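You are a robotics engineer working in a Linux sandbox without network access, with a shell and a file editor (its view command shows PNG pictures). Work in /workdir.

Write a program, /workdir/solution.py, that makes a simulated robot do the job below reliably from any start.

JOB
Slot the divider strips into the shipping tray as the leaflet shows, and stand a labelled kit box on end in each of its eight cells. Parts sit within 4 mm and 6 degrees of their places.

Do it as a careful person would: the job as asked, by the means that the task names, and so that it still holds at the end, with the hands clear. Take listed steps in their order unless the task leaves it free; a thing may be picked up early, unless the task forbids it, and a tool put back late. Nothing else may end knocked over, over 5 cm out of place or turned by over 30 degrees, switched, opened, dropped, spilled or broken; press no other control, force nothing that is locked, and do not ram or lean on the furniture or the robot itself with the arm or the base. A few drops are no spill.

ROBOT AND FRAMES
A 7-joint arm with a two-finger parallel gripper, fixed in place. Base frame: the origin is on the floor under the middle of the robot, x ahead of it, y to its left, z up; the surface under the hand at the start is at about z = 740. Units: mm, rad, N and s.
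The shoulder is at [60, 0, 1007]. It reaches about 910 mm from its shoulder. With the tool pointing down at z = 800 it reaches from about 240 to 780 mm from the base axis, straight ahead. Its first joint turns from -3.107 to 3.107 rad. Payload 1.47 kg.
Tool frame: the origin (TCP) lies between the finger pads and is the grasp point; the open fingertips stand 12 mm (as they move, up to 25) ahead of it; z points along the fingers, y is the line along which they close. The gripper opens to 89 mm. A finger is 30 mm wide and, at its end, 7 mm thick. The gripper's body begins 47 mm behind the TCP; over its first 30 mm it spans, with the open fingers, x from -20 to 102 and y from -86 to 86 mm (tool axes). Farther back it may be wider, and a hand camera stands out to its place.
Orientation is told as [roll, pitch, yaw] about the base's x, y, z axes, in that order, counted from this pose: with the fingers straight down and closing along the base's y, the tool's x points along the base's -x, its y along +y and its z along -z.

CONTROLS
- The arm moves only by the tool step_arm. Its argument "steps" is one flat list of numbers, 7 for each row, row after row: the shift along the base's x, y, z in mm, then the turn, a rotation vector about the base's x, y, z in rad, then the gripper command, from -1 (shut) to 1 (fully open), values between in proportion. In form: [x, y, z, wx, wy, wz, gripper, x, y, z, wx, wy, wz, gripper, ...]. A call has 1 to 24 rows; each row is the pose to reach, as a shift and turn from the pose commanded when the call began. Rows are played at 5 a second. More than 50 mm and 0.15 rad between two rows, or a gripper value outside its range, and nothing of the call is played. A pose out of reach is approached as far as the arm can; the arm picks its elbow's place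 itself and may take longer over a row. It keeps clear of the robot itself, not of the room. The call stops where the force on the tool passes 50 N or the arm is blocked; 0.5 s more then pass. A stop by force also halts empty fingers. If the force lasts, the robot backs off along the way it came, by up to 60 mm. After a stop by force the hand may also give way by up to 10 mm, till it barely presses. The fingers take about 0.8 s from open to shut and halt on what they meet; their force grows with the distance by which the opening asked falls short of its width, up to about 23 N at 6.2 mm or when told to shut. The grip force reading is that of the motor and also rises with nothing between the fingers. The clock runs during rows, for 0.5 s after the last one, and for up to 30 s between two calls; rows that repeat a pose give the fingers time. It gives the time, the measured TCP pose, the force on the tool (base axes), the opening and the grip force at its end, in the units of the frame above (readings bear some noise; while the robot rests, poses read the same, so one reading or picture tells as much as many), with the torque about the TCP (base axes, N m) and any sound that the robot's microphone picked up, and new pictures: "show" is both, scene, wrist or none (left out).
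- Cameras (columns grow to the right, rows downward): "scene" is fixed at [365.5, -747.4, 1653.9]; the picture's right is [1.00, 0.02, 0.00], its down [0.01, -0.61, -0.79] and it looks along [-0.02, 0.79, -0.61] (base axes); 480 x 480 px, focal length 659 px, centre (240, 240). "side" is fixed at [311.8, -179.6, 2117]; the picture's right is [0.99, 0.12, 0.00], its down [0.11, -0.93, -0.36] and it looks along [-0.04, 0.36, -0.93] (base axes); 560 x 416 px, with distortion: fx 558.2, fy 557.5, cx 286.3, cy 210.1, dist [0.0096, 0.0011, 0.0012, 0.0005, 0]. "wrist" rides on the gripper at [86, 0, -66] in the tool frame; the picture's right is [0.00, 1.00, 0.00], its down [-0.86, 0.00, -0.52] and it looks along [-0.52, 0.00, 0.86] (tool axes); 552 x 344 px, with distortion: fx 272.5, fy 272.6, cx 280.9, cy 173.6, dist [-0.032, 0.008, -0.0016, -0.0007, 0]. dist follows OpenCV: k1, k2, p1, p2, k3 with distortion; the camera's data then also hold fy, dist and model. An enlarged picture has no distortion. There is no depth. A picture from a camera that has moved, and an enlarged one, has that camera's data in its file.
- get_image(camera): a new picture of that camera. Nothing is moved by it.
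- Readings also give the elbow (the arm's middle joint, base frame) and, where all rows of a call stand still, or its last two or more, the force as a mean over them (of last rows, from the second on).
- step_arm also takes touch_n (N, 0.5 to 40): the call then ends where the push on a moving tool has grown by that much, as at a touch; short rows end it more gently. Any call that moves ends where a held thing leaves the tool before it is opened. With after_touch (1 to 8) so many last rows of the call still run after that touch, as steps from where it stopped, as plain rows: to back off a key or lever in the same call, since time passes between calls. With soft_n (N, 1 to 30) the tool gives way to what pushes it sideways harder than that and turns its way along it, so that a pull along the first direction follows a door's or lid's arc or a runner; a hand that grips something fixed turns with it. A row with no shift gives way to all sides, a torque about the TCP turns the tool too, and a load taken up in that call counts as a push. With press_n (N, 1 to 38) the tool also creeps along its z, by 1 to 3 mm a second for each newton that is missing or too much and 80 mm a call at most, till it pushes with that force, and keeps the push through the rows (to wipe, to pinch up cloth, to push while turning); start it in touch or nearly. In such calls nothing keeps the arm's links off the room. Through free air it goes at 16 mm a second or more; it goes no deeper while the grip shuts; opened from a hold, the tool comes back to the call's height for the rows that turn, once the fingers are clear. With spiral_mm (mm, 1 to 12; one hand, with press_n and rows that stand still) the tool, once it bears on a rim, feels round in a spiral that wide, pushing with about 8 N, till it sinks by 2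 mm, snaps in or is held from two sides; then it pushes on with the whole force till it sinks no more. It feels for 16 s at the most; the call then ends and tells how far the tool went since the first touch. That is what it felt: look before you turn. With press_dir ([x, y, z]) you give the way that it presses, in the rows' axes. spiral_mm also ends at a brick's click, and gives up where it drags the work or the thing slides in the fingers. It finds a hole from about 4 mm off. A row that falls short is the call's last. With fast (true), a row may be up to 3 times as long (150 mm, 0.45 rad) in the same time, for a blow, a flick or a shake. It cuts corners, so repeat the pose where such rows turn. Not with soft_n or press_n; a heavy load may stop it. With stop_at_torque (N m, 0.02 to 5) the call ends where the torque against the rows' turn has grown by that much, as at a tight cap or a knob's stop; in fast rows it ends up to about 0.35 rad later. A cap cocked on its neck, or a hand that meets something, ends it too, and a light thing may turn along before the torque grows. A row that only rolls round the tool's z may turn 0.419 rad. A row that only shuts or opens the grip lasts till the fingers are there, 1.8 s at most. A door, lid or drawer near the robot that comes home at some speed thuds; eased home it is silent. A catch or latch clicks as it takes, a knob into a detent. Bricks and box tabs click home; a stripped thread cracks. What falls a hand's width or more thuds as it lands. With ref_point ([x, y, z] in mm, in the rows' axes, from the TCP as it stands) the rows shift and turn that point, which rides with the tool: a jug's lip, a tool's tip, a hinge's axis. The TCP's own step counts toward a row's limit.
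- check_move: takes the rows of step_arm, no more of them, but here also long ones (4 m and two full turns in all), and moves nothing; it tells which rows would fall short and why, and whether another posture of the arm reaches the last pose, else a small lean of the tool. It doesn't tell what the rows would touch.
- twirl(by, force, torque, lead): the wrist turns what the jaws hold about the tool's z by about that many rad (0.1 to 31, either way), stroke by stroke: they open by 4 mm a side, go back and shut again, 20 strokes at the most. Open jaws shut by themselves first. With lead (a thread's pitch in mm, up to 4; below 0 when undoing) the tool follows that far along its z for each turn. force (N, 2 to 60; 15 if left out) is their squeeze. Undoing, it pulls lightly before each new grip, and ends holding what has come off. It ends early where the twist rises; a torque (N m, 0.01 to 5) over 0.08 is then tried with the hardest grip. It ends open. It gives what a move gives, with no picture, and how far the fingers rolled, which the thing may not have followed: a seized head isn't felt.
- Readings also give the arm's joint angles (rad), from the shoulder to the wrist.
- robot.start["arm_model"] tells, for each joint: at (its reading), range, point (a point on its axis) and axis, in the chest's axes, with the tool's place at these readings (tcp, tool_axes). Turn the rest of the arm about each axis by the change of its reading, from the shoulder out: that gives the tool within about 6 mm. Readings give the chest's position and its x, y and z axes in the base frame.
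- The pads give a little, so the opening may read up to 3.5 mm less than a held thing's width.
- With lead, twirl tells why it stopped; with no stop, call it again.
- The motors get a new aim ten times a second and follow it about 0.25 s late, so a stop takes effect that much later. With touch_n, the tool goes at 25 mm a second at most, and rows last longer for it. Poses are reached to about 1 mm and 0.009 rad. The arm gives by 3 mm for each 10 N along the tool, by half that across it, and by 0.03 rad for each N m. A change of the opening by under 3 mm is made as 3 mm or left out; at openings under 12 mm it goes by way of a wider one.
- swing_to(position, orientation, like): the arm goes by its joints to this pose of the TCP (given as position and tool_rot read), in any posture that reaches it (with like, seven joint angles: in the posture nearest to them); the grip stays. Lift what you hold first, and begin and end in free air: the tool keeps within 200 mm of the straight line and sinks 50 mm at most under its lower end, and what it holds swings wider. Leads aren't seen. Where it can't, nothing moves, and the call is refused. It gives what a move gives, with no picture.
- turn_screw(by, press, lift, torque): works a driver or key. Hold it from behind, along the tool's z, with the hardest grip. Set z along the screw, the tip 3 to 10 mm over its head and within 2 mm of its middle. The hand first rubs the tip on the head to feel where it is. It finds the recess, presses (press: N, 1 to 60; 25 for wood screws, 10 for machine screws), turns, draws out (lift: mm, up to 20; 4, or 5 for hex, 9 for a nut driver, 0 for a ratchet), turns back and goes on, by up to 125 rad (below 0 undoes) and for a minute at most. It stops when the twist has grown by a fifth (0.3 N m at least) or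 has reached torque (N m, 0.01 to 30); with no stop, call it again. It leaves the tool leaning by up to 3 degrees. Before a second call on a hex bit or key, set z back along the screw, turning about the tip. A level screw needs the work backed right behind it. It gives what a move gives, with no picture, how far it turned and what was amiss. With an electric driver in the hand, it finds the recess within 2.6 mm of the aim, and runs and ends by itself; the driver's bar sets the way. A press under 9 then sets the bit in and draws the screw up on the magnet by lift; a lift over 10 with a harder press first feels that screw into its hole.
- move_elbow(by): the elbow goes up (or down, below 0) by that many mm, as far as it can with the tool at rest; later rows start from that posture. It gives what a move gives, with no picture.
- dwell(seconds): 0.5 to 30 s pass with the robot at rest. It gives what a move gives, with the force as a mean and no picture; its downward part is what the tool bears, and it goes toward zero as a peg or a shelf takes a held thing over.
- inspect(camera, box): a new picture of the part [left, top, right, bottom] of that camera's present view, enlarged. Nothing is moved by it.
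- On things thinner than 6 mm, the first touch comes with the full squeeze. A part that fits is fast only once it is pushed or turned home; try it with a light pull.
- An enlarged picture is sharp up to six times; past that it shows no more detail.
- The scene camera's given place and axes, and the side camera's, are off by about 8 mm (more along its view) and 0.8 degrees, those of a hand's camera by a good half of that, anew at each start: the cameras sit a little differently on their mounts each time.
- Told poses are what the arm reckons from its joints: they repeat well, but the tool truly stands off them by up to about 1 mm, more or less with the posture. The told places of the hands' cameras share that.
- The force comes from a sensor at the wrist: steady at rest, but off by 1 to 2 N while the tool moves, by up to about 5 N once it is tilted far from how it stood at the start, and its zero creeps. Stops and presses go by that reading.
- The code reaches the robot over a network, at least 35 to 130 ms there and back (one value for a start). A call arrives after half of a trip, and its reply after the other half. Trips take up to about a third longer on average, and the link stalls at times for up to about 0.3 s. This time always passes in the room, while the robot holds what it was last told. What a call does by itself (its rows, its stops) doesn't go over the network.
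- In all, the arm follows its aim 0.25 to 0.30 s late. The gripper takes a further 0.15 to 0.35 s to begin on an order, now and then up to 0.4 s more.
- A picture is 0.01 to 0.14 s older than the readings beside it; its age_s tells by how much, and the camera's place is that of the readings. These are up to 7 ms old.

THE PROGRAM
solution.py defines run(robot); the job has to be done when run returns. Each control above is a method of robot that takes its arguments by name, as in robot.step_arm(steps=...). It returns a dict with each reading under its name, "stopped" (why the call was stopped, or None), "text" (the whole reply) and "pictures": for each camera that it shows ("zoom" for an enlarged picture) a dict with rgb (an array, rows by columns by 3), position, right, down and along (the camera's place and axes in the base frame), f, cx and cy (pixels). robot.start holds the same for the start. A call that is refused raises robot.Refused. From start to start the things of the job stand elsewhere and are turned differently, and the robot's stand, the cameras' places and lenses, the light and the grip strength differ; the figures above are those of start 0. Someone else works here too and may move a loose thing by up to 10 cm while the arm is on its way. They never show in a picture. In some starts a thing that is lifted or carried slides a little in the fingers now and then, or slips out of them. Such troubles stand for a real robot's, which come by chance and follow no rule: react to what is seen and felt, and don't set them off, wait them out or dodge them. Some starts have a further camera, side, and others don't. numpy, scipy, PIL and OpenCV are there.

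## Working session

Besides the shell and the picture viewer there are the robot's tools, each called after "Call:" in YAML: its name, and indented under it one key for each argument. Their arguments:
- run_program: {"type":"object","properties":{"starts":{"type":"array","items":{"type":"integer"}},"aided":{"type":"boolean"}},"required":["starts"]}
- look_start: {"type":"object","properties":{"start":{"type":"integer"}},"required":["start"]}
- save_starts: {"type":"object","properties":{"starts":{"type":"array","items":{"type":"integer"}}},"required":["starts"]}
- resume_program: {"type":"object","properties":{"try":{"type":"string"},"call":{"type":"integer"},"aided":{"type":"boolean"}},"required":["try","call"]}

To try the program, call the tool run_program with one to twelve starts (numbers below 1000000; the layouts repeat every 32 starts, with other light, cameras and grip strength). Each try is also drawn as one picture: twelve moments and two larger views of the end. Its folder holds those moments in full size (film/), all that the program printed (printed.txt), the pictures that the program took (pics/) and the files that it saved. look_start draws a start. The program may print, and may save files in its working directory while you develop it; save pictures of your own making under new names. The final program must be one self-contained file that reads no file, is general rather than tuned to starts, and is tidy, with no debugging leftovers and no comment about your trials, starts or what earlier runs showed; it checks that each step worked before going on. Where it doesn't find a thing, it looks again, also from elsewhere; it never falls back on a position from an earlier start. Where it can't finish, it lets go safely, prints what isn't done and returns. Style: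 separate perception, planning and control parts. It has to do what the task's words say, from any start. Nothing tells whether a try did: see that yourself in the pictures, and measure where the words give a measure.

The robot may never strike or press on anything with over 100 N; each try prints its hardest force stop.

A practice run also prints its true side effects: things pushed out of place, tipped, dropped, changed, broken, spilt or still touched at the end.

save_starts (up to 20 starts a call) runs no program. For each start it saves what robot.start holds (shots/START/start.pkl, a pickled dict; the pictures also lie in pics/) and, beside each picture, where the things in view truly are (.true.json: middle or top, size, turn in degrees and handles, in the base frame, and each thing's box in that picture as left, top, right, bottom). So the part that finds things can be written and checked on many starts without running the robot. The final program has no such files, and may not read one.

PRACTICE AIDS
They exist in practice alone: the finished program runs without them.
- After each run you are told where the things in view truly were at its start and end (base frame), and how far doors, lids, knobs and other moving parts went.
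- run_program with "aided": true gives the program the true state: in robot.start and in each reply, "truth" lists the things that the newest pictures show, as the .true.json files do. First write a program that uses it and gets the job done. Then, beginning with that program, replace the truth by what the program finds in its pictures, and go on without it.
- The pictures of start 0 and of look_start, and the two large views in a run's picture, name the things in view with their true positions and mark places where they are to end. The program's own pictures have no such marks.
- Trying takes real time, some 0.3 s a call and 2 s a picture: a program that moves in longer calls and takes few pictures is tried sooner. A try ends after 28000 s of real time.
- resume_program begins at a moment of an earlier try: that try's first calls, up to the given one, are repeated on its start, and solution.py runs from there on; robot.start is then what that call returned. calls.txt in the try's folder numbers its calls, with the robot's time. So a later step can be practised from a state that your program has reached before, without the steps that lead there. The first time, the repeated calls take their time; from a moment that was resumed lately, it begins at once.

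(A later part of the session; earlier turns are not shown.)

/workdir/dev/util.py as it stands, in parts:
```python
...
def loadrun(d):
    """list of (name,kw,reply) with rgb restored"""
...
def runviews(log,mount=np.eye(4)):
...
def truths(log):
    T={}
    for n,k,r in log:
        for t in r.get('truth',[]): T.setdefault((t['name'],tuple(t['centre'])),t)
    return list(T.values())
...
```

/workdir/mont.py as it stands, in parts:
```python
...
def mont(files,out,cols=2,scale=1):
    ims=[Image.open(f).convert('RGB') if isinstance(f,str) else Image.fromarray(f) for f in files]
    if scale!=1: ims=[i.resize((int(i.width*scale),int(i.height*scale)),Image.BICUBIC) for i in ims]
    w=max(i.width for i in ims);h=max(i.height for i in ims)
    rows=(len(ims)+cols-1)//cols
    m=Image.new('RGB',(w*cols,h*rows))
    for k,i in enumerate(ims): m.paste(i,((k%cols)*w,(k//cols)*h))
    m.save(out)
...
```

View /workdir/viz/a.png

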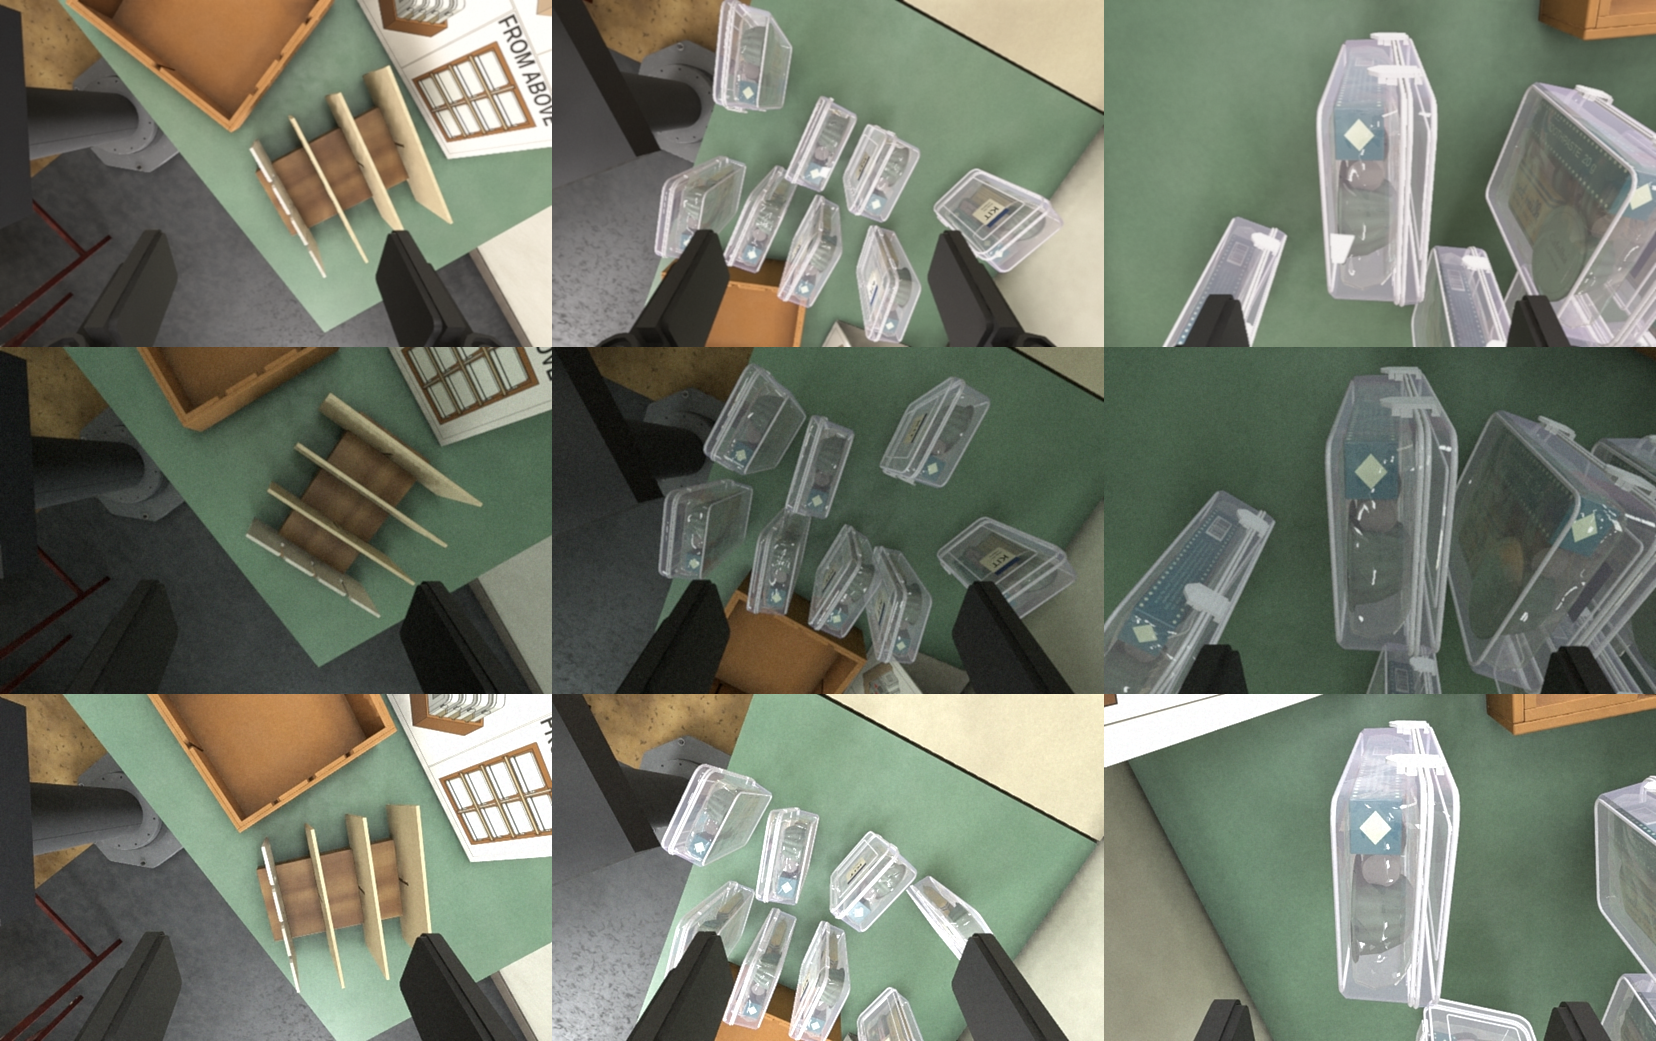

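```bash
cd /workdir && ls -la . src dev && cat build.sh && cat src/00_geometry.py src/10_models.py src/15_hand.py
```

```text
.:
total 76
drwxr-xr-x 10 agent agent  4096 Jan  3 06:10 .
drwxr-xr-x 22 root  root   4096 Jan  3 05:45 ..
drwxr-xr-x  2 agent agent  4096 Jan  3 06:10 __pycache__
-rwxr-xr-x  1 agent agent   141 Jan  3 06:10 build.sh
drwxr-xr-x  2 agent agent  4096 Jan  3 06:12 dev
-rw-r--r--  1 agent agent   581 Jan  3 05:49 mont.py
drwxr-xr-x  2 agent agent  4096 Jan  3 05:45 pics
drwxr-xr-x 25 agent agent  4096 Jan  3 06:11 runs
drwxr-xr-x 22 agent agent  4096 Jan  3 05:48 shots
-rw-r--r--  1 agent agent 28342 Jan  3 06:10 solution.py
drwxr-xr-x  2 agent agent  4096 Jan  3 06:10 src
drwxr-xr-x  3 agent agent  4096 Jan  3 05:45 start0
drwxr-xr-x  2 agent agent  4096 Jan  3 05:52 viz

dev:
total 48
drwxr-xr-x  2 agent agent 4096 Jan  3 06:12 .
drwxr-xr-x 10 agent agent 4096 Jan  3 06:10 ..
-rw-r--r--  1 agent agent 4247 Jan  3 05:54 aided1.py
-rw-r--r--  1 agent agent 2930 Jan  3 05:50 base0.py
-rw-r--r--  1 agent agent 1640 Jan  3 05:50 collect1.py
-rw-r--r--  1 agent agent 2001 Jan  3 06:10 collect2.py
-rw-r--r--  1 agent agent 1176 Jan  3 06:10 harness.py
-rw-r--r--  1 agent agent 3686 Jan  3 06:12 mounts006.pkl
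-rw-r--r--  1 agent agent 1521 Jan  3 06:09 t1.py
-rw-r--r--  1 agent agent  688 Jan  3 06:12 t2.py
-rw-r--r--  1 agent agent 2432 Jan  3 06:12 util.py

src:
total 40
drwxr-xr-x  2 agent agent  4096 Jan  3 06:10 .
drwxr-xr-x 10 agent agent  4096 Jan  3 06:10 ..
-rw-r--r--  1 agent agent  3763 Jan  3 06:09 00_geometry.py
-rw-r--r--  1 agent agent  3163 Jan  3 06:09 10_models.py
-rw-r--r--  1 agent agent  2128 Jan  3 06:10 15_hand.py
-rw-r--r--  1 agent agent 10862 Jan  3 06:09 20_fit.py
-rw-r--r--  1 agent agent  5249 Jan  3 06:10 40_control.py
#!/bin/bash
# build.sh [extra files...]
cd /workdir; cat src/*.py "$@" > solution.py; python3 -m py_compile solution.py && wc -l solution.py
"""Slots four divider strips into a shipping tray and stands a kit box in each of its eight cells.

The file has five parts: geometry and part models, perception, planning, control, and the job
that ties them together. Lengths are in mm, angles in rad, poses are 4 x 4 matrices.
"""
import itertools

import cv2
import numpy as np
from scipy import ndimage
from scipy.optimize import least_squares
from scipy.spatial.transform import Rotation

# ======================================================================================
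# Geometry
# ======================================================================================

X, Y, Z = np.eye(3)
DEG = np.pi / 180


def wrap(angle):
    return (angle + np.pi) % (2 * np.pi) - np.pi


def unit(v):
    return v / np.maximum(np.linalg.norm(v, axis=-1, keepdims=True), 1e-9)


def turn(rotvec):
    return Rotation.from_rotvec(rotvec).as_matrix()


def rotvec_of(matrix):
    return Rotation.from_matrix(matrix[:3, :3]).as_rotvec()


def pose(place=(0, 0, 0), axes=np.eye(3)):
    result = np.eye(4)
    result[:3, :3], result[:3, 3] = axes, place
    return result


def level_pose(x, y, z, yaw):
    return pose((x, y, z), turn(Z * yaw))


def inverse(frame):
    return pose(-frame[:3, :3].T @ frame[:3, 3], frame[:3, :3].T)


def apply(frame, points):
    return np.asarray(points, float) @ frame[:3, :3].T + frame[:3, 3]


def shifted(frame, shift):
    return pose(frame[:3, 3] + shift, frame[:3, :3])


def turned_about(frame, point, rotvec):
    rotation = turn(rotvec)
    return pose(point - rotation @ point, rotation) @ frame


def nudged(frame, step):
    """The pose after a small shift (step[:3]) and turn (step[3:]) along its own axes."""
    return frame @ pose(step[:3], turn(step[3:]))


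def yaw_of(frame):
    return np.arctan2(frame[1, 0], frame[0, 0])


def tilt_of(frame):
    return np.arccos(np.clip(frame[2, 2], -1, 1))


def apart(a, b):
    """Distance and angle between two poses."""
    return np.linalg.norm(a[:3, 3] - b[:3, 3]), np.linalg.norm(rotvec_of(inverse(a) @ b))


class Block:
    """A cuboid, given by the pose of its middle and its half sizes."""

    def __init__(self, frame, half):
        self.frame, self.half = frame, np.asarray(half, float)

    @classmethod
    def between(cls, low, high):
        low, high = np.asarray(low, float), np.asarray(high, float)
        return cls(pose((low + high) / 2), np.abs(high - low) / 2)

    def at(self, frame):
        return Block(frame @ self.frame, self.half)

    def grown(self, margin):
        return Block(self.frame, self.half + margin)

    def corners(self):
        return apply(self.frame, np.array(list(itertools.product((-1, 1), repeat=3))) * self.half)

    def skin(self, spacing):
        """Points spread over the faces."""
        ticks = [np.linspace(-h, h, int(np.ceil(2 * h / spacing)) + 1) for h in self.half]
        points = np.array(list(itertools.product(*ticks)))
        return apply(self.frame, points[np.isclose(np.abs(points), self.half).any(axis=1)])

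    def distance(self, points):
        """How far points lie outside (above 0) or inside (below 0)."""
        excess = np.abs(apply(inverse(self.frame), points)) - self.half
        return np.linalg.norm(np.maximum(excess, 0), axis=-1) + np.minimum(excess.max(axis=-1), 0)

    def hides(self, points, eye):
        """Which of the points it hides from the eye."""
        back = inverse(self.frame)
        start = apply(back, points)
        ray = apply(back, eye) - start
        ray[np.abs(ray) < 1e-9] = 1e-9
        a, b = (-self.half - start) / ray, (self.half - start) / ray
        enter, leave = np.minimum(a, b).max(axis=-1), np.maximum(a, b).min(axis=-1)
        return (enter < leave) & (leave > 0) & (enter < 1)


# ======================================================================================
# Part models. A part's origin is the middle of its foot, x runs along it and z points up.
# ======================================================================================

class Model:
    """What a part looks like: points on its edges and bright lines, and the blocks that hide them.

    `channel` weighs red, green and blue so that the part stands out bright.
    """

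    def __init__(self, name, size, channel, spacing):
        self.name, self.size = name, np.asarray(size, float)
        self.channel, self.spacing = tuple(channel), spacing
        self.hull = Block(pose(Z * self.size[2] / 2), self.size / 2)
        self.opaque = []
        self.points, self.tangents, self.across = (np.zeros((0, 3)) for _ in range(3))
        self.widths, self.signed = np.zeros(0), np.zeros(0, bool)

    def _add(self, corners, across, width, signed):
        corners = np.asarray(corners, float)
        lengths = np.linalg.norm(np.diff(corners, axis=0), axis=1)
        marks = np.concatenate([[0], np.cumsum(lengths)])
        count = max(2, int(round(marks[-1] / self.spacing)))
        where = (np.arange(count) + 0.5) / count * marks[-1]
        piece = np.searchsorted(marks, where) - 1
        tangents = unit(np.diff(corners, axis=0))[piece]
        points = corners[piece] + tangents * (where - marks[piece])[:, None]
        self.points = np.vstack([self.points, points])
        self.tangents = np.vstack([self.tangents, tangents])
        self.across = np.vstack([self.across, np.tile(across, (count, 1))])
        self.widths = np.append(self.widths, np.full(count, float(width)))
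        self.signed = np.append(self.signed, np.full(count, signed))

    def add_edge(self, start, end, inward, signed=True):
        """A straight edge; if `signed`, the picture is brighter on its inward side."""
        self._add([start, end], inward, 0, signed)

    def add_line(self, corners, width, spread=(0, 0, 0)):
        """A bright bead of this width, drawn out sideways by the vector `spread`."""
        self._add(corners, spread, width, True)


TRAY_SIZE = (230.0, 216.0, 70.0)
WALL = 10.0           # tray wall with its grooved liner
PITCH = 50.0          # from one cross strip to the next
GREY = (0.3, 0.4, 0.3)


def tray_model():
    model = Model("tray", TRAY_SIZE, (1.3, -0.5, -0.3), 4.0)
    height = Z * TRAY_SIZE[2]
    for out, along, grooves in ((X, Y, (-PITCH, 0, PITCH)), (Y, X, (0,))):
        half_out, half_along = model.hull.half @ out, model.hull.half @ along
        for side in (out, -out):
            outer, inner = side * half_out, side * (half_out - WALL)
            reach = along * half_along
            model.add_edge(outer + height - reach, outer + height + reach, -side)
            stops = [WALL - half_along - 4, *grooves, half_along - WALL + 4]
            for a, b in zip(stops, stops[1:]):
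                model.add_edge(inner + height + along * (a + 7), inner + height + along * (b - 7), side)
            model.opaque.append(Block.between(inner - reach, outer + reach + height))
    return model


TRAY = tray_model()


# ======================================================================================
# Model of the arm and the hand
# ======================================================================================

SHOULDER = np.array([60.0, 0.0, 1007.0])
FULL_OPENING = 89.0


def fingertips(opening):
    """How far the fingertips stand ahead of the TCP; the fingers swing on 55 mm links."""
    return np.sqrt(55 ** 2 - (opening / 2 - 9) ** 2) - 30


def finger_blocks(opening):
    """The fingers in the tool frame: their thin ends, their shanks and their knuckles."""
    tip, inside = fingertips(opening), opening / 2
    return [Block.between((-half_width, side * inside, tip - start), (half_width, side * (inside + thick), tip - end))
            for side in (-1, 1)
            for half_width, thick, start, end in ((15, 7, 0, 7), (16, 12, 7, 40), (20, 32, 40, 75))]


def pointing_down(heading):
    """Tool axes with the fingers straight down and the camera's side toward `heading`."""
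    return turn(Z * heading) @ np.diag([1.0, -1.0, -1.0])


def lean_and_heading(tool):
    """Splits a tool's orientation into a lean (rotation vector) and the heading before that lean."""
    axis = np.cross(-Z, tool[:3, 2])
    lean = unit(axis) * np.arctan2(np.linalg.norm(axis), -tool[2, 2])
    return lean, yaw_of(turn(-lean) @ tool[:3, :3])


def bearing(point):
    return np.arctan2(point[1] - SHOULDER[1], point[0] - SHOULDER[0])


def radius(point):
    return np.hypot(point[0] - SHOULDER[0], point[1] - SHOULDER[1])


def polar(angle, distance, height):
    return np.array([SHOULDER[0] + distance * np.cos(angle), SHOULDER[1] + distance * np.sin(angle), height])


def twist(tool):
    """How far the last joint is wound from the middle of its range."""
    return wrap(lean_and_heading(tool)[1] - bearing(tool[:3, 3] - 247 * tool[:3, 2]))


def spare_reach(tool):
    """How much further the arm could stretch at this tool pose."""
    last_joint = tool[:3, 3] - 247 * tool[:3, 2] - SHOULDER
    along = last_joint @ tool[:3, 2]
    return 644 - np.hypot(along, np.linalg.norm(last_joint - along * tool[:3, 2]) - 76)
```

```bash
cd /workdir && cat src/20_fit.py src/40_control.py
```

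```text
# ======================================================================================
# Perception: pictures, and fitting a model to them
# ======================================================================================

class View:
    """An undistorted picture with its camera. `mount` corrects the camera's told pose."""

    def __init__(self, picture, mount, screens=()):
        self.rgb = np.asarray(picture["rgb"], np.float32)
        axes = np.column_stack([picture[key] for key in ("right", "down", "along")])
        self.told = pose(picture["position"], Rotation.from_matrix(axes).as_matrix())
        self.focal, self.centre = picture["f"], np.array([picture["cx"], picture["cy"]]) - 0.5
        self.mount, self.screens = mount, list(screens)
        self._channels = {}

    @property
    def camera(self):
        return self.told @ self.mount

    def project(self, points):
        """Pixels and depths of points."""
        local = apply(inverse(self.camera), points)
        depth = np.maximum(local[..., 2], 1.0)
        return self.centre + self.focal * local[..., :2] / depth[..., None], depth

    def sees(self, points, blocks=(), border=3):
        """Which points lie in the picture and are hidden neither by the hand nor by the blocks."""
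        pixels, depth = self.project(points)
        limit = np.array(self.rgb.shape[1::-1]) - 1 - border
        seen = (depth > 20) & (pixels > border).all(axis=-1) & (pixels < limit).all(axis=-1)
        for block in (*self.screens, *blocks):
            seen[seen] = ~block.hides(points[seen], self.camera[:3, 3])
        return seen

    def channel(self, weights):
        """A mix of the colours, scaled so that it doesn't depend on the exposure."""
        if weights not in self._channels:
            level = np.percentile(self.rgb[::4, ::4].mean(axis=2), 80) + 5
            self._channels[weights] = self.rgb @ np.float32(weights) / np.float32(level)
        return self._channels[weights]


def sample(image, pixels):
    """The image's values at an array of pixels with two leading axes."""
    pixels = pixels.astype(np.float32)
    return cv2.remap(image, pixels[..., 0], pixels[..., 1], cv2.INTER_LINEAR,
                     borderMode=cv2.BORDER_REPLICATE)


class Scan:
    """How much a picture looks like a model's edges along short lines across each of them."""

    STEP = 0.5        # pixels between samples
    CONTRAST = 0.03   # change of brightness per pixel that counts as half an edge

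    def __init__(self, view, model, frame, reach, blocks=()):
        self.view = view
        points = apply(frame, model.points)
        own = [block.grown(-0.3).at(frame) for block in model.opaque]
        self.index = np.flatnonzero(view.sees(points, [*own, *blocks]))
        if not len(self.index):
            return
        points, axes = points[self.index], frame[:3, :3]
        self.pixels, depth = view.project(points)
        self.scale = view.focal / depth

        def motion(shift):
            return (view.project(points + 0.01 * shift)[0] - self.pixels) / 0.01

        run = motion(model.tangents[self.index] @ axes.T)
        normal = unit(run[:, ::-1] * [1, -1])
        across = np.sum(motion(model.across[self.index] @ axes.T) * normal, axis=1)
        self.normal = normal * np.where(across < 0, -1, 1)[:, None]
        moves = [*axes.T, *(np.cross(axis, points - frame[:3, 3]) for axis in axes.T)]
        self.slope = np.column_stack([np.sum(motion(m / 50) * 50 * self.normal, axis=1) for m in moves])
        widths = model.widths[self.index]
        half_width = np.where(widths > 0, np.hypot(widths * self.scale + np.abs(across), 2.0) / 2, 0)
        self.middle = int(np.clip(reach * np.median(self.scale), 4, 120) / self.STEP)
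        self.response = self._respond(view.channel(model.channel), run * min(model.spacing, 4) / 3,
                                      half_width, model.signed[self.index])

    def _respond(self, image, run, half_width, signed):
        pad = int(half_width.max() / self.STEP) + 8
        offsets = np.arange(-self.middle - pad, self.middle + pad + 1) * self.STEP
        line = self.pixels[:, None] + offsets[:, None] * self.normal[:, None]
        profile = np.mean([sample(image, line + k * run[:, None]) for k in (-1, -0.5, 0, 0.5, 1)], axis=0)
        rise = ndimage.gaussian_filter1d(profile, 0.8 / self.STEP, axis=1, order=1) / self.STEP
        rise[~signed] = np.abs(rise[~signed])
        columns, rows = np.meshgrid(np.arange(pad, len(offsets) - pad), np.arange(len(rise)))
        shift = half_width[:, None] / self.STEP
        up = np.maximum(sample(rise, np.dstack([columns - shift, rows])), 0)
        down = np.maximum(-sample(rise, np.dstack([columns + shift, rows])), 0)
        strength = np.where(shift > 0, np.sqrt(up * down), up)
        return strength / (strength + self.CONTRAST)

    def scores(self, steps, slack):
        """The summed response for each of many small moves of the model."""
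        size = 2 * int(slack * np.median(self.scale) / self.STEP) + 1
        spread = ndimage.maximum_filter1d(self.response ** 2, size, axis=1)
        spread = np.pad(ndimage.uniform_filter1d(spread, size, axis=1), ((0, 0), (1, 1)))
        columns = np.rint(np.float32(self.slope / self.STEP) @ np.float32(steps.T)).astype(np.int32)
        columns = np.clip(columns + self.middle + 1, 0, spread.shape[1] - 1)
        return np.take_along_axis(spread, columns, axis=1).sum(axis=0)

    def peaks(self, window):
        """For each point, the offset (pixels) and strength of the best edge near it."""
        r = self.response
        offsets = (np.arange(r.shape[1]) - self.middle) * self.STEP
        is_peak = np.pad((r[:, 1:-1] > r[:, :-2]) & (r[:, 1:-1] >= r[:, 2:]), ((0, 0), (1, 1)))
        best = np.argmax(r ** 2 * is_peak * np.exp(-0.5 * (offsets / window[:, None]) ** 2), axis=1)
        best, rows = np.clip(best, 1, r.shape[1] - 2), np.arange(len(r))
        before, top, after = r[rows, best - 1], r[rows, best], r[rows, best + 1]
        fine = np.clip(0.5 * (before - after) / np.minimum(before - 2 * top + after, -1e-6), -1, 1)
        return offsets[best] + fine * self.STEP, top * is_peak[rows, best]


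class Fit:
    """A model's pose, with the share and number of its visible points that the pictures confirm."""

    def __init__(self, frame, support=0.0, count=0, doubt=np.full(6, np.inf), matches=()):
        self.frame, self.support, self.count = frame, support, count
        self.doubt, self.matches = doubt, matches


def scans_of(views, model, frame, reach, blocks):
    scans = [Scan(view, model, frame, reach, blocks) for view in views]
    return [scan for scan in scans if len(scan.index)]


def search_pose(views, model, frame, spans, grain, blocks=()):
    """Tries a grid of poses, `grain` mm apart and within `spans` of the given one; gives the best."""
    lever = np.linalg.norm(np.cross(np.eye(3)[:, None], model.points), axis=2).max(axis=1)
    travel = np.asarray(spans) * np.concatenate([np.ones(3), lever])
    scans = scans_of(views, model, frame, np.linalg.norm(travel) + grain, blocks)
    if not scans:
        return frame
    ticks = [np.linspace(-s, s, 2 * int(np.ceil(t / grain)) + 1) for s, t in zip(spans, travel)]
    steps = np.stack(np.meshgrid(*ticks), axis=-1).reshape(-1, 6)
    total = sum(scan.scores(steps, grain / 2) for scan in scans)
    remoteness = np.linalg.norm(steps / np.maximum(spans, 1e-9), axis=1)
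    return nudged(frame, steps[np.argmax(total * (1 - 0.01 * remoteness))])


def refine_pose(views, model, frame, spans, blocks=(), windows=(1.5, 1.0, 0.6, 0.4, 0.4)):
    """Draws the model onto the nearest edges; it moves only in the ways whose span isn't 0."""
    spans = np.asarray(spans, float)
    free, moved = spans > 0, np.zeros(6)
    for window in windows:
        scans = scans_of(views, model, frame, 3 * window, blocks)
        if not scans:
            return Fit(frame)
        gates = [np.hypot(window * scan.scale, 0.8) for scan in scans]
        found = [scan.peaks(gate) for scan, gate in zip(scans, gates)]
        offset, strength = (np.concatenate(column) for column in zip(*found))
        gate, slope = np.concatenate(gates), np.vstack([scan.slope for scan in scans])[:, free]
        weight = strength ** 2 / (1 + (offset / gate) ** 2) ** 2 / gate ** 2
        stiffness = slope.T @ (slope * weight[:, None]) + np.diag(spans[free] ** -2)
        step = np.zeros(6)
        step[free] = np.linalg.solve(stiffness, slope.T @ (weight * offset) - moved[free] / spans[free] ** 2)
        frame, moved = nudged(frame, step), moved + step
    doubt = np.zeros(6)
    doubt[free] = np.sqrt(np.diag(np.linalg.inv(stiffness)))
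    matches = []
    for scan, limit, (shift, power) in zip(scans, gates, found):
        good = (np.abs(shift) < limit) & (power > 0.3)
        pixels = scan.pixels + scan.normal * shift[:, None]
        matches.append((scan.view, scan.index[good], pixels[good], scan.normal[good]))
    count = sum(len(match[1]) for match in matches)
    return Fit(frame, count / len(offset), count, doubt, matches)


def fit_pose(views, model, frame, spans, blocks=(), grain=1.5):
    return refine_pose(views, model, search_pose(views, model, frame, spans, grain, blocks), spans, blocks)


def on_table(shift, angle):
    """Spans of a pose that can only slide and turn on the table."""
    return np.array([shift, shift, 0, 0, 0, angle])


def calibrate_mount(views, tray, blocks=()):
    """Finds how the hand's camera sits on its mount from several views of the tray.

    Gives the mount, the tray's pose and the mean error left, in pixels.
    """
    matches = []
    for view in views:
        rough = search_pose([view], TRAY, tray, (14, 14, 10, 0, 0, 2 * DEG), 2.0, blocks)
        fit = refine_pose([view], TRAY, rough, (9, 9, 9, DEG, DEG, 2 * DEG), blocks)
        if fit.support > 0.5 and fit.count > 100:
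            matches += fit.matches
    start = views[0].mount

    def unpack(values):
        return nudged(start, values[:6]), nudged(tray, [*values[6:9], 0, 0, values[9]])

    def errors(values):
        mount, frame = unpack(values)
        wobbles = values[10:].reshape(-1, 6)
        parts = [mount[:3, 3] / 5, rotvec_of(mount) / (0.6 * DEG), values[8:9] / 5,
                 (wobbles / [0.4, 0.4, 0.4, 0.001, 0.001, 0.001]).ravel()]
        for (view, index, pixels, normal), wobble in zip(matches, wobbles):
            view.mount = nudged(mount, wobble)
            seen = view.project(apply(frame, TRAY.points[index]))[0]
            parts.append(np.sum((seen - pixels) * normal, axis=1))
        return np.concatenate(parts)

    result = least_squares(errors, np.zeros(10 + 6 * len(matches)), x_scale="jac")
    mount, frame = unpack(result.x)
    for view in views:
        view.mount = mount
    return mount, frame, len(matches), result


# ======================================================================================
# Control
# ======================================================================================

class Trouble(Exception):
    """A step didn't go as planned."""


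class Dropped(Trouble):
    """The held part has left the fingers."""


class Arm:
    """Moves the tool through poses, works the gripper and takes the hand camera's pictures."""

    ROW_TIME, ROWS, ROW_TURN = 0.2, 24, 0.14

    def __init__(self, robot):
        self.robot = robot
        self.reading = robot.start
        self.asked_opening = robot.start["opening"]
        self.mount = np.eye(4)
        self.lens = View(robot.start["pictures"]["wrist"], self.mount)
        self.camera_on_tool = inverse(self.tool) @ self.lens.told

    @property
    def tool(self):
        spin = Rotation.from_euler("xyz", self.reading["tool_rot"]).as_matrix()
        return pose(self.reading["position"], spin @ pointing_down(np.pi))

    @property
    def opening(self):
        return self.reading["opening"]

    @property
    def force(self):
        return np.array(self.reading["contact_force"])

    def _rows(self, goals, speed):
        """Poses one row apart, with the heading wound the way that the last joint allows."""
        place = self.tool[:3, 3]
        lean, heading = lean_and_heading(self.tool)
        last_joint = self.reading["joint angles"][-1]
        wound = -last_joint + wrap(twist(self.tool) + last_joint)
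        rows = []
        for goal in goals:
            goal_lean, goal_heading = lean_and_heading(goal)
            swing = twist(goal) - wound
            swing += wrap(goal_heading - heading - swing)
            shift, tip = goal[:3, 3] - place, goal_lean - lean
            count = max(np.linalg.norm(shift) / (speed * self.ROW_TIME),
                        (abs(swing) + np.linalg.norm(tip)) / self.ROW_TURN, 1)
            for share in np.linspace(0, 1, int(np.ceil(count)) + 1)[1:]:
                rows.append(pose(place + share * shift,
                                 turn(lean + share * tip) @ pointing_down(heading + share * swing)))
            place, lean, heading, wound = goal[:3, 3], goal_lean, goal_heading, twist(goal)
        return rows

    def _play(self, rows, **options):
        """Plays rows; tells whether they ended early at a touch."""
        start, steps = self.tool, []
        for row in rows:
            steps += [*(row[:3, 3] - start[:3, 3]), *rotvec_of(row[:3, :3] @ start[:3, :3].T),
                      np.clip(2 * self.asked_opening / FULL_OPENING - 1, -1, 1)]
        self.reading = self.robot.step_arm(steps=[float(value) for value in steps], **options)
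        stopped = self.reading["stopped"] or ""
        if "left the tool" in stopped:
            raise Dropped("the part slipped out of the fingers")
        touched = "touch_n" in options and "as was asked" in stopped
        if stopped and not touched:
            raise Trouble(f"the arm {stopped}")
        if not touched and np.any(np.array(apart(self.tool, rows[-1])) > (4.5, 0.04)):
            raise Trouble("the arm fell short of its goal")
        return touched

    def move(self, *goals, speed=220.0, touch=None, opening=None):
        """Goes through tool poses; with `touch` (N) it ends at a touch and tells whether it did."""
        if opening is not None:
            self.asked_opening = opening
        options = {"touch_n": touch} if touch else {}
        rows = self._rows(goals, speed)
        while rows:
            rows = self._rows(rows[:1], 240.0) + rows[1:]
            batch, rows = rows[:self.ROWS - 4], rows[self.ROWS - 4:]
            if self._play(batch, **options):
                return True
        return False

    def shift(self, by, **how):
        return self.move(shifted(self.tool, by), **how)

    def settle(self, goal):
        """Goes to a pose and takes out what the arm misses it by."""
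        for _ in range(4):
            self.move(goal, speed=80.0)
            distance, angle = apart(self.tool, goal)
            if distance < 0.4 and angle < 0.003:
                break

    def grip(self, opening):
        self.asked_opening = opening
        self._play([self.tool])

    def look(self, at=None, margin=12.0):
        """A picture from the hand; with `at`, enlarged to those points and a margin (mm) round them."""
        size = np.array(self.lens.rgb.shape[1::-1], float)
        low, high = np.zeros(2), size
        if at is not None:
            self.lens.told, self.lens.mount = self.tool @ self.camera_on_tool, self.mount
            pixels, depth = self.lens.project(at)
            border = (margin * self.lens.focal / depth)[:, None]
            low, high = np.clip((pixels - border).min(axis=0), 0, size), np.clip((pixels + border).max(axis=0), 0, size)
            extent = size * max(*((high - low) / size), 1 / 6)
            low = np.clip((low + high - extent) / 2, 0, size - extent)
            high = low + extent
        reply = self.robot.inspect(camera="wrist", box=[int(round(value)) for value in (*low, *high)])
        fingers = [block.grown(1.5).at(self.tool) for block in finger_blocks(self.opening)]
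        return View(reply["pictures"]["zoom"], self.mount, fingers)
```

```bash
cd /workdir && cat dev/harness.py dev/util.py dev/collect2.py dev/t2.py; cat mont.py
```

```text
import pickle as _pk, traceback as _tb, time as _tm
_run = run
class _Rec:
    def __init__(s, r):
        s._r = r; s.start = r.start; s.Refused = r.Refused
        s.log = [('start', {}, s._strip(r.start))]
    def _strip(s, rep):
        d = dict(rep); d['pictures'] = {k: {a: b for a, b in v.items() if a != 'rgb'} for k, v in rep.get('pictures', {}).items()}
        return d
    def __getattr__(s, name):
        def call(**kw):
            rep = getattr(s._r, name)(**kw)
            s.log.append((name, kw, s._strip(rep)))
            if 'position' in rep and name != 'inspect':
                print('  #%d t%.0f' % (len(s.log) - 1, rep['t']), rep['position'], rep['tool_rot'], rep['contact_force'], rep['opening'], (rep['stopped'] or '')[11:60], *[l for l in rep['text'].split('\n') if l.startswith(('heard', 'out of'))])
            return rep
        return call
def run(robot):
    rec = _Rec(robot)
    np.set_printoptions(precision=2, suppress=True, linewidth=200)
    try:
        _run(rec)
    except Exception:
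        print('CRASH', _tb.format_exc())
    _pk.dump(rec.log, open('log.pkl', 'wb'))
    print('cpu', _tm.process_time())
    print(' ' * 3000)
import json,glob,sys,os,pickle
sys.path.insert(0,'/workdir')
exec(''.join(open(f).read() for f in sorted(glob.glob('/workdir/src/*.py'))))
from PIL import Image
from mont import mont
np.set_printoptions(precision=2,suppress=True,linewidth=160)
def loadpic(path):
    d=json.load(open(path[:-4]+'.json')); d['rgb']=np.array(Image.open(path).convert('RGB')); return d
def draw(view,items,s=2,blocks=()):
    im=cv2.resize(view.rgb.astype(np.uint8),None,fx=s,fy=s,interpolation=cv2.INTER_CUBIC)
    for model,fit in items:
        fr=fit.frame if hasattr(fit,'frame') else fit
        P=apply(fr,model.points); ok=view.sees(P,[b.grown(-.3).at(fr) for b in model.opaque]+list(blocks))
        good=set()
        for m in getattr(fit,'matches',()):
            if m[0] is view: good=set(m[1])
        for i,p in zip(np.flatnonzero(ok),view.project(P[ok])[0]):
            cv2.circle(im,tuple(int(round(x)) for x in ((p+.5)*s-.5)*16),20,(0,255,0) if i in good else (255,0,0),-1,cv2.LINE_AA,4)
    return im
def v6(T): return np.r_[T[:3,3],rotvec_of(T)/DEG]
def loadrun(d):
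    """list of (name,kw,reply) with rgb restored"""
    d=d if d.startswith('/') else '/workdir/runs/'+d
    log=pickle.load(open(glob.glob(d+'/**/log.pkl',recursive=True)[0],'rb'))
    files={}
    for f in sorted(glob.glob(d+'/pics/*.png'),key=lambda f:int(os.path.basename(f).split('_')[0])): files.setdefault(f[:-4].split('_')[-1],[]).append(f)
    for name,kw,rep in log:
        for cam,p in rep['pictures'].items():
            if files.get(cam):
                p['file']=files[cam].pop(0); p['rgb']=np.array(Image.open(p['file']).convert('RGB'))
    return log
def tool_of(rep): return pose(rep['position'],Rotation.from_euler('xyz',rep['tool_rot']).as_matrix()@pointing_down(np.pi))
def runviews(log,mount=np.eye(4)):
    V=[];last=None
    for k,(name,kw,rep) in enumerate(log):
        if name=='inspect':
            if kw['camera']!='wrist': continue
            v=View(rep['pictures']['zoom'],mount,[b.grown(1.5).at(tool_of(last)) for b in finger_blocks(last['opening'])])
            v.call=k; v.truth=rep.get('truth'); v.tool=tool_of(last); V.append(v)
        elif 'position' in rep: last=rep
    return V
def truths(log):
    T={}
    for n,k,r in log:
        for t in r.get('truth',[]): T.setdefault((t['name'],tuple(t['centre'])),t)
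    return list(T.values())
def tpose(t): return level_pose(*t['centre'][:2],t['foot_top_z'][0],t['yaw']*DEG)
def run(robot):
    arm=Arm(robot)
    T={}
    def note(tr):
        for t in tr: T[(t['name'],tuple(np.round(np.array(t['centre'])/20)))]=t
    note(robot.start['truth'])
    def lean_in(tool,ref):
        A=bearing(ref); ax=np.array([np.sin(A),-np.cos(A),0])
        for t in np.arange(0,40,0.5)*DEG:
            q=turned_about(tool,ref,ax*t)
            if spare_reach(q)>0: break
        return q
    def aim(P,tw,dist,pitch,ahead=0):
        for _ in range(3):
            R=pointing_down(bearing(P)+tw)@turn(Y*pitch)
            c=pose((0,0,0),R)@arm.camera_on_tool
            return lean_in(pose(P-c[:3,2]*dist-c[:3,3]+c[:3,1]*ahead,R),P)
    arm.move(shifted(arm.tool,Z*(1090-arm.tool[2,3])))
    angs=np.arange(-10,111,20)
    if bearing(arm.tool[:3,3])>50*DEG: angs=angs[::-1]
    for a in angs:
        arm.move(aim(polar(a*DEG,540,850),90*DEG,300,0.3,20)); arm.look()
    tr=[t for t in T.values() if 'tray' in t['name']][0]
    P=np.array([*tr['centre'][:2],810])
    for tw,d,pi in ((140,290,0.0),(90,300,0.5),(0,280,0.0),(-90,290,-0.2)):
        arm.move(aim(P,tw*DEG,d,pi,30)); arm.look()
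    ws=[t for t in T.values() if 'divider' in t['name']]
    for t in (ws[0],ws[-1]):
        F=level_pose(*t['centre'][:2],745,t['yaw']*DEG)
        g=apply(F,(35,0,88))
        arm.move(lean_in(pose(g+Z*160,pointing_down(yaw_of(F))),g)); arm.move(lean_in(pose(g+Z*110,pointing_down(yaw_of(F))),g),opening=60)
        arm.look(apply(F,[(-108,0,88),(108,0,88)]))
    arm.move(lean_in(pose(g+Z*200,pointing_down(yaw_of(F))),g))
    bs=[t for t in T.values() if 'kit' in t['name']]
    for k,t in enumerate(bs):
        F=level_pose(*t['centre'][:2],740,t['yaw']*DEG); g=apply(F,(0,0,150))
        h=min((yaw_of(F),yaw_of(F)+np.pi),key=lambda h:abs(wrap(h-bearing(g)-(-1 if k<4 else 1)*50*DEG)))
        if k==0: arm.move(lean_in(pose(g+Z*140,pointing_down(h)),g))
        arm.move(lean_in(pose(g+Z*75,pointing_down(h)),g),opening=70)
        arm.look(apply(F,[(-49,0,150),(49,0,150),(49,0,0)]))
from util import *
out={};ims=[]
for s in (0,3,4,5,6,7,8,9,11,13,16):
    log=loadrun(f'006_start{s}');V=runviews(log);TT=truths(log)
    T0=tpose([t for t in TT if 'tray' in t['name']][0]);T=T0
    for it in range(2): m,T,n,r=calibrate_mount(V[:11],T)
    J=np.array([r_['joint angles'] for n_,k,r_ in log if 'joint angles' in r_])
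    print(s,n,v6(m),v6(inverse(T0)@T),round(np.std(r.fun[70:]),2),'minelbow',min(r_['elbow'][2] for n_,k,r_ in log if 'elbow' in r_),abs(J[:,6]).max())
    out[s]=(m,T)
    if s in (3,5,6): ims+=[V[i].rgb.astype(np.uint8) for i in ((1,4,16) if s!=5 else (5,2,16))]
pickle.dump(out,open('/workdir/dev/mounts006.pkl','wb'))
mont(ims,'/workdir/viz/a.png',3)
import sys
from PIL import Image
def mont(files,out,cols=2,scale=1):
    ims=[Image.open(f).convert('RGB') if isinstance(f,str) else Image.fromarray(f) for f in files]
    if scale!=1: ims=[i.resize((int(i.width*scale),int(i.height*scale)),Image.BICUBIC) for i in ims]
    w=max(i.width for i in ims);h=max(i.height for i in ims)
    rows=(len(ims)+cols-1)//cols
    m=Image.new('RGB',(w*cols,h*rows))
    for k,i in enumerate(ims): m.paste(i,((k%cols)*w,(k//cols)*h))
    m.save(out)
if __name__=='__main__':
    mont(sys.argv[4:],sys.argv[1],int(sys.argv[2]),float(sys.argv[3]))
```

```bash
cd /workdir && ls runs; ls runs/006_start0 runs/006_start0/pics | head -70; python3 mont.py viz/a.png 3 1 start0/pics/000_scene.png start0/pics/000_wrist.png start0/pics/000_side.png; cd dev; python3 -c "
from util import *
log=loadrun('006_start0');V=runviews(log)
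mont([v.rgb.astype(np.uint8) for v in V[:15]],'/workdir/viz/b.png',3)
print(truths(log))
"
```

```text
002_start1
003_start1
004_start0
005_start1
005_start2
005_start3
005_start4
005_start5
005_start6
005_start7
005_start8
006_start0
006_start11
006_start13
006_start16
006_start2
006_start3
006_start4
006_start5
006_start6
006_start7
006_start8
006_start9
runs/006_start0:
calls.txt
film
film.png
log.pkl
pics
printed.txt
solution.py

runs/006_start0/pics:
000_scene.json
000_scene.png
000_side.json
000_side.png
000_wrist.json
000_wrist.png
003_zoom.json
003_zoom.png
005_zoom.json
005_zoom.png
008_zoom.json
008_zoom.png
010_zoom.json
010_zoom.png
012_zoom.json
012_zoom.png
014_zoom.json
014_zoom.png
017_zoom.json
017_zoom.png
019_zoom.json
019_zoom.png
022_zoom.json
022_zoom.png
024_zoom.json
024_zoom.png
027_zoom.json
027_zoom.png
030_zoom.json
030_zoom.png
034_zoom.json
034_zoom.png
039_zoom.json
039_zoom.png
041_zoom.json
041_zoom.png
043_zoom.json
043_zoom.png
046_zoom.json
046_zoom.png
050_zoom.json
050_zoom.png
052_zoom.json
052_zoom.png
054_zoom.json
054_zoom.png
056_zoom.json
056_zoom.png
[{'name': 'shipping tray', 'centre': [355.0, 355.0, 775.0], 'size': [230.0, 216.0, 70.0], 'yaw': -45.0, 'tilt': 0, 'foot_top_z': [740.0, 810.0]}, {'name': 'white divider strip', 'centre': [497.0, 24.0, 789.0], 'size': [203.0, 4.0, 88.0], 'yaw': -26.0, 'tilt': 0, 'foot_top_z': [745.0, 833.0]}, {'name': 'beige divider strip', 'centre': [523.0, 78.0, 789.0], 'size': [217.0, 4.0, 88.0], 'yaw': -26.0, 'tilt': 0, 'foot_top_z': [745.0, 833.0]}, {'name': 'beige divider strip', 'centre': [549.0, 132.0, 789.0], 'size': [217.0, 4.0, 88.0], 'yaw': -26.0, 'tilt': 0, 'foot_top_z': [745.0, 833.0]}, {'name': 'beige divider strip', 'centre': [575.0, 186.0, 789.0], 'size': [217.0, 4.0, 88.0], 'yaw':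 -26.0, 'tilt': 0, 'foot_top_z': [745.0, 833.0]}, {'name': 'labelled kit box', 'centre': [132.0, 364.0, 815.0], 'size': [98.0, 42.0, 150.0], 'yaw': -38.0, 'tilt': 0, 'foot_top_z': [740.0, 890.0]}, {'name': 'labelled kit box', 'centre': [184.0, 471.0, 815.0], 'size': [98.0, 42.0, 150.0], 'yaw': -47.0, 'tilt': 0, 'foot_top_z': [740.0, 890.0]}, {'name': 'labelled kit box', 'centre': [233.0, 534.0, 815.0], 'size': [98.0, 42.0, 150.0], 'yaw': -44.0, 'tilt': 0, 'foot_top_z': [740.0, 890.0]}, {'name': 'labelled kit box', 'centre': [325.0, 629.0, 815.0], 'size': [98.0, 42.0, 150.0], 'yaw': -72.0, 'tilt': 0, 'foot_top_z': [740.0, 890.0]}, {'name': 'labelled kit box', 'centre': [13.0, 532.0, 815.0], 'size': [98.0, 42.0, 150.0], 'yaw': -51.0, 'tilt': 0, 'foot_top_z': [740.0, 890.0]}, {'name': 'labelled kit box', 'centre': [53.0, 587.0, 815.0], 'size': [98.0, 42.0, 150.0], 'yaw': -47.0, 'tilt': 0, 'foot_top_z': [740.0, 890.0]}, {'name': 'labelled kit box', 'centre': [125.0, 631.0, 815.0], 'size': [98.0, 42.0, 150.0], 'yaw': -59.0, 'tilt': 0, 'foot_top_z': [740.0, 890.0]}, {'name': 'labelled kit box', 'centre': [210.0, 713.0, 815.0], 'size': [98.0, 42.0, 150.0], 'yaw': -64.0, 'tilt': 0, 'foot_top_z': [740.0, 890.0]}, {'name': 'leaflet', 'centre': [637.0, 411.0, 873.0], 'size': [420.0, 193.0, 265.0], 'yaw': -44.0, 'tilt': 0, 'foot_top_z': [740.0, 1005.0]}, {'name': 'strip holder', 'centre': [536.0, 105.0, 751.0], 'size': [120.0, 230.0, 22.0], 'yaw': -26.0, 'tilt': 0, 'foot_top_z': [740.0, 762.0]}]
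```

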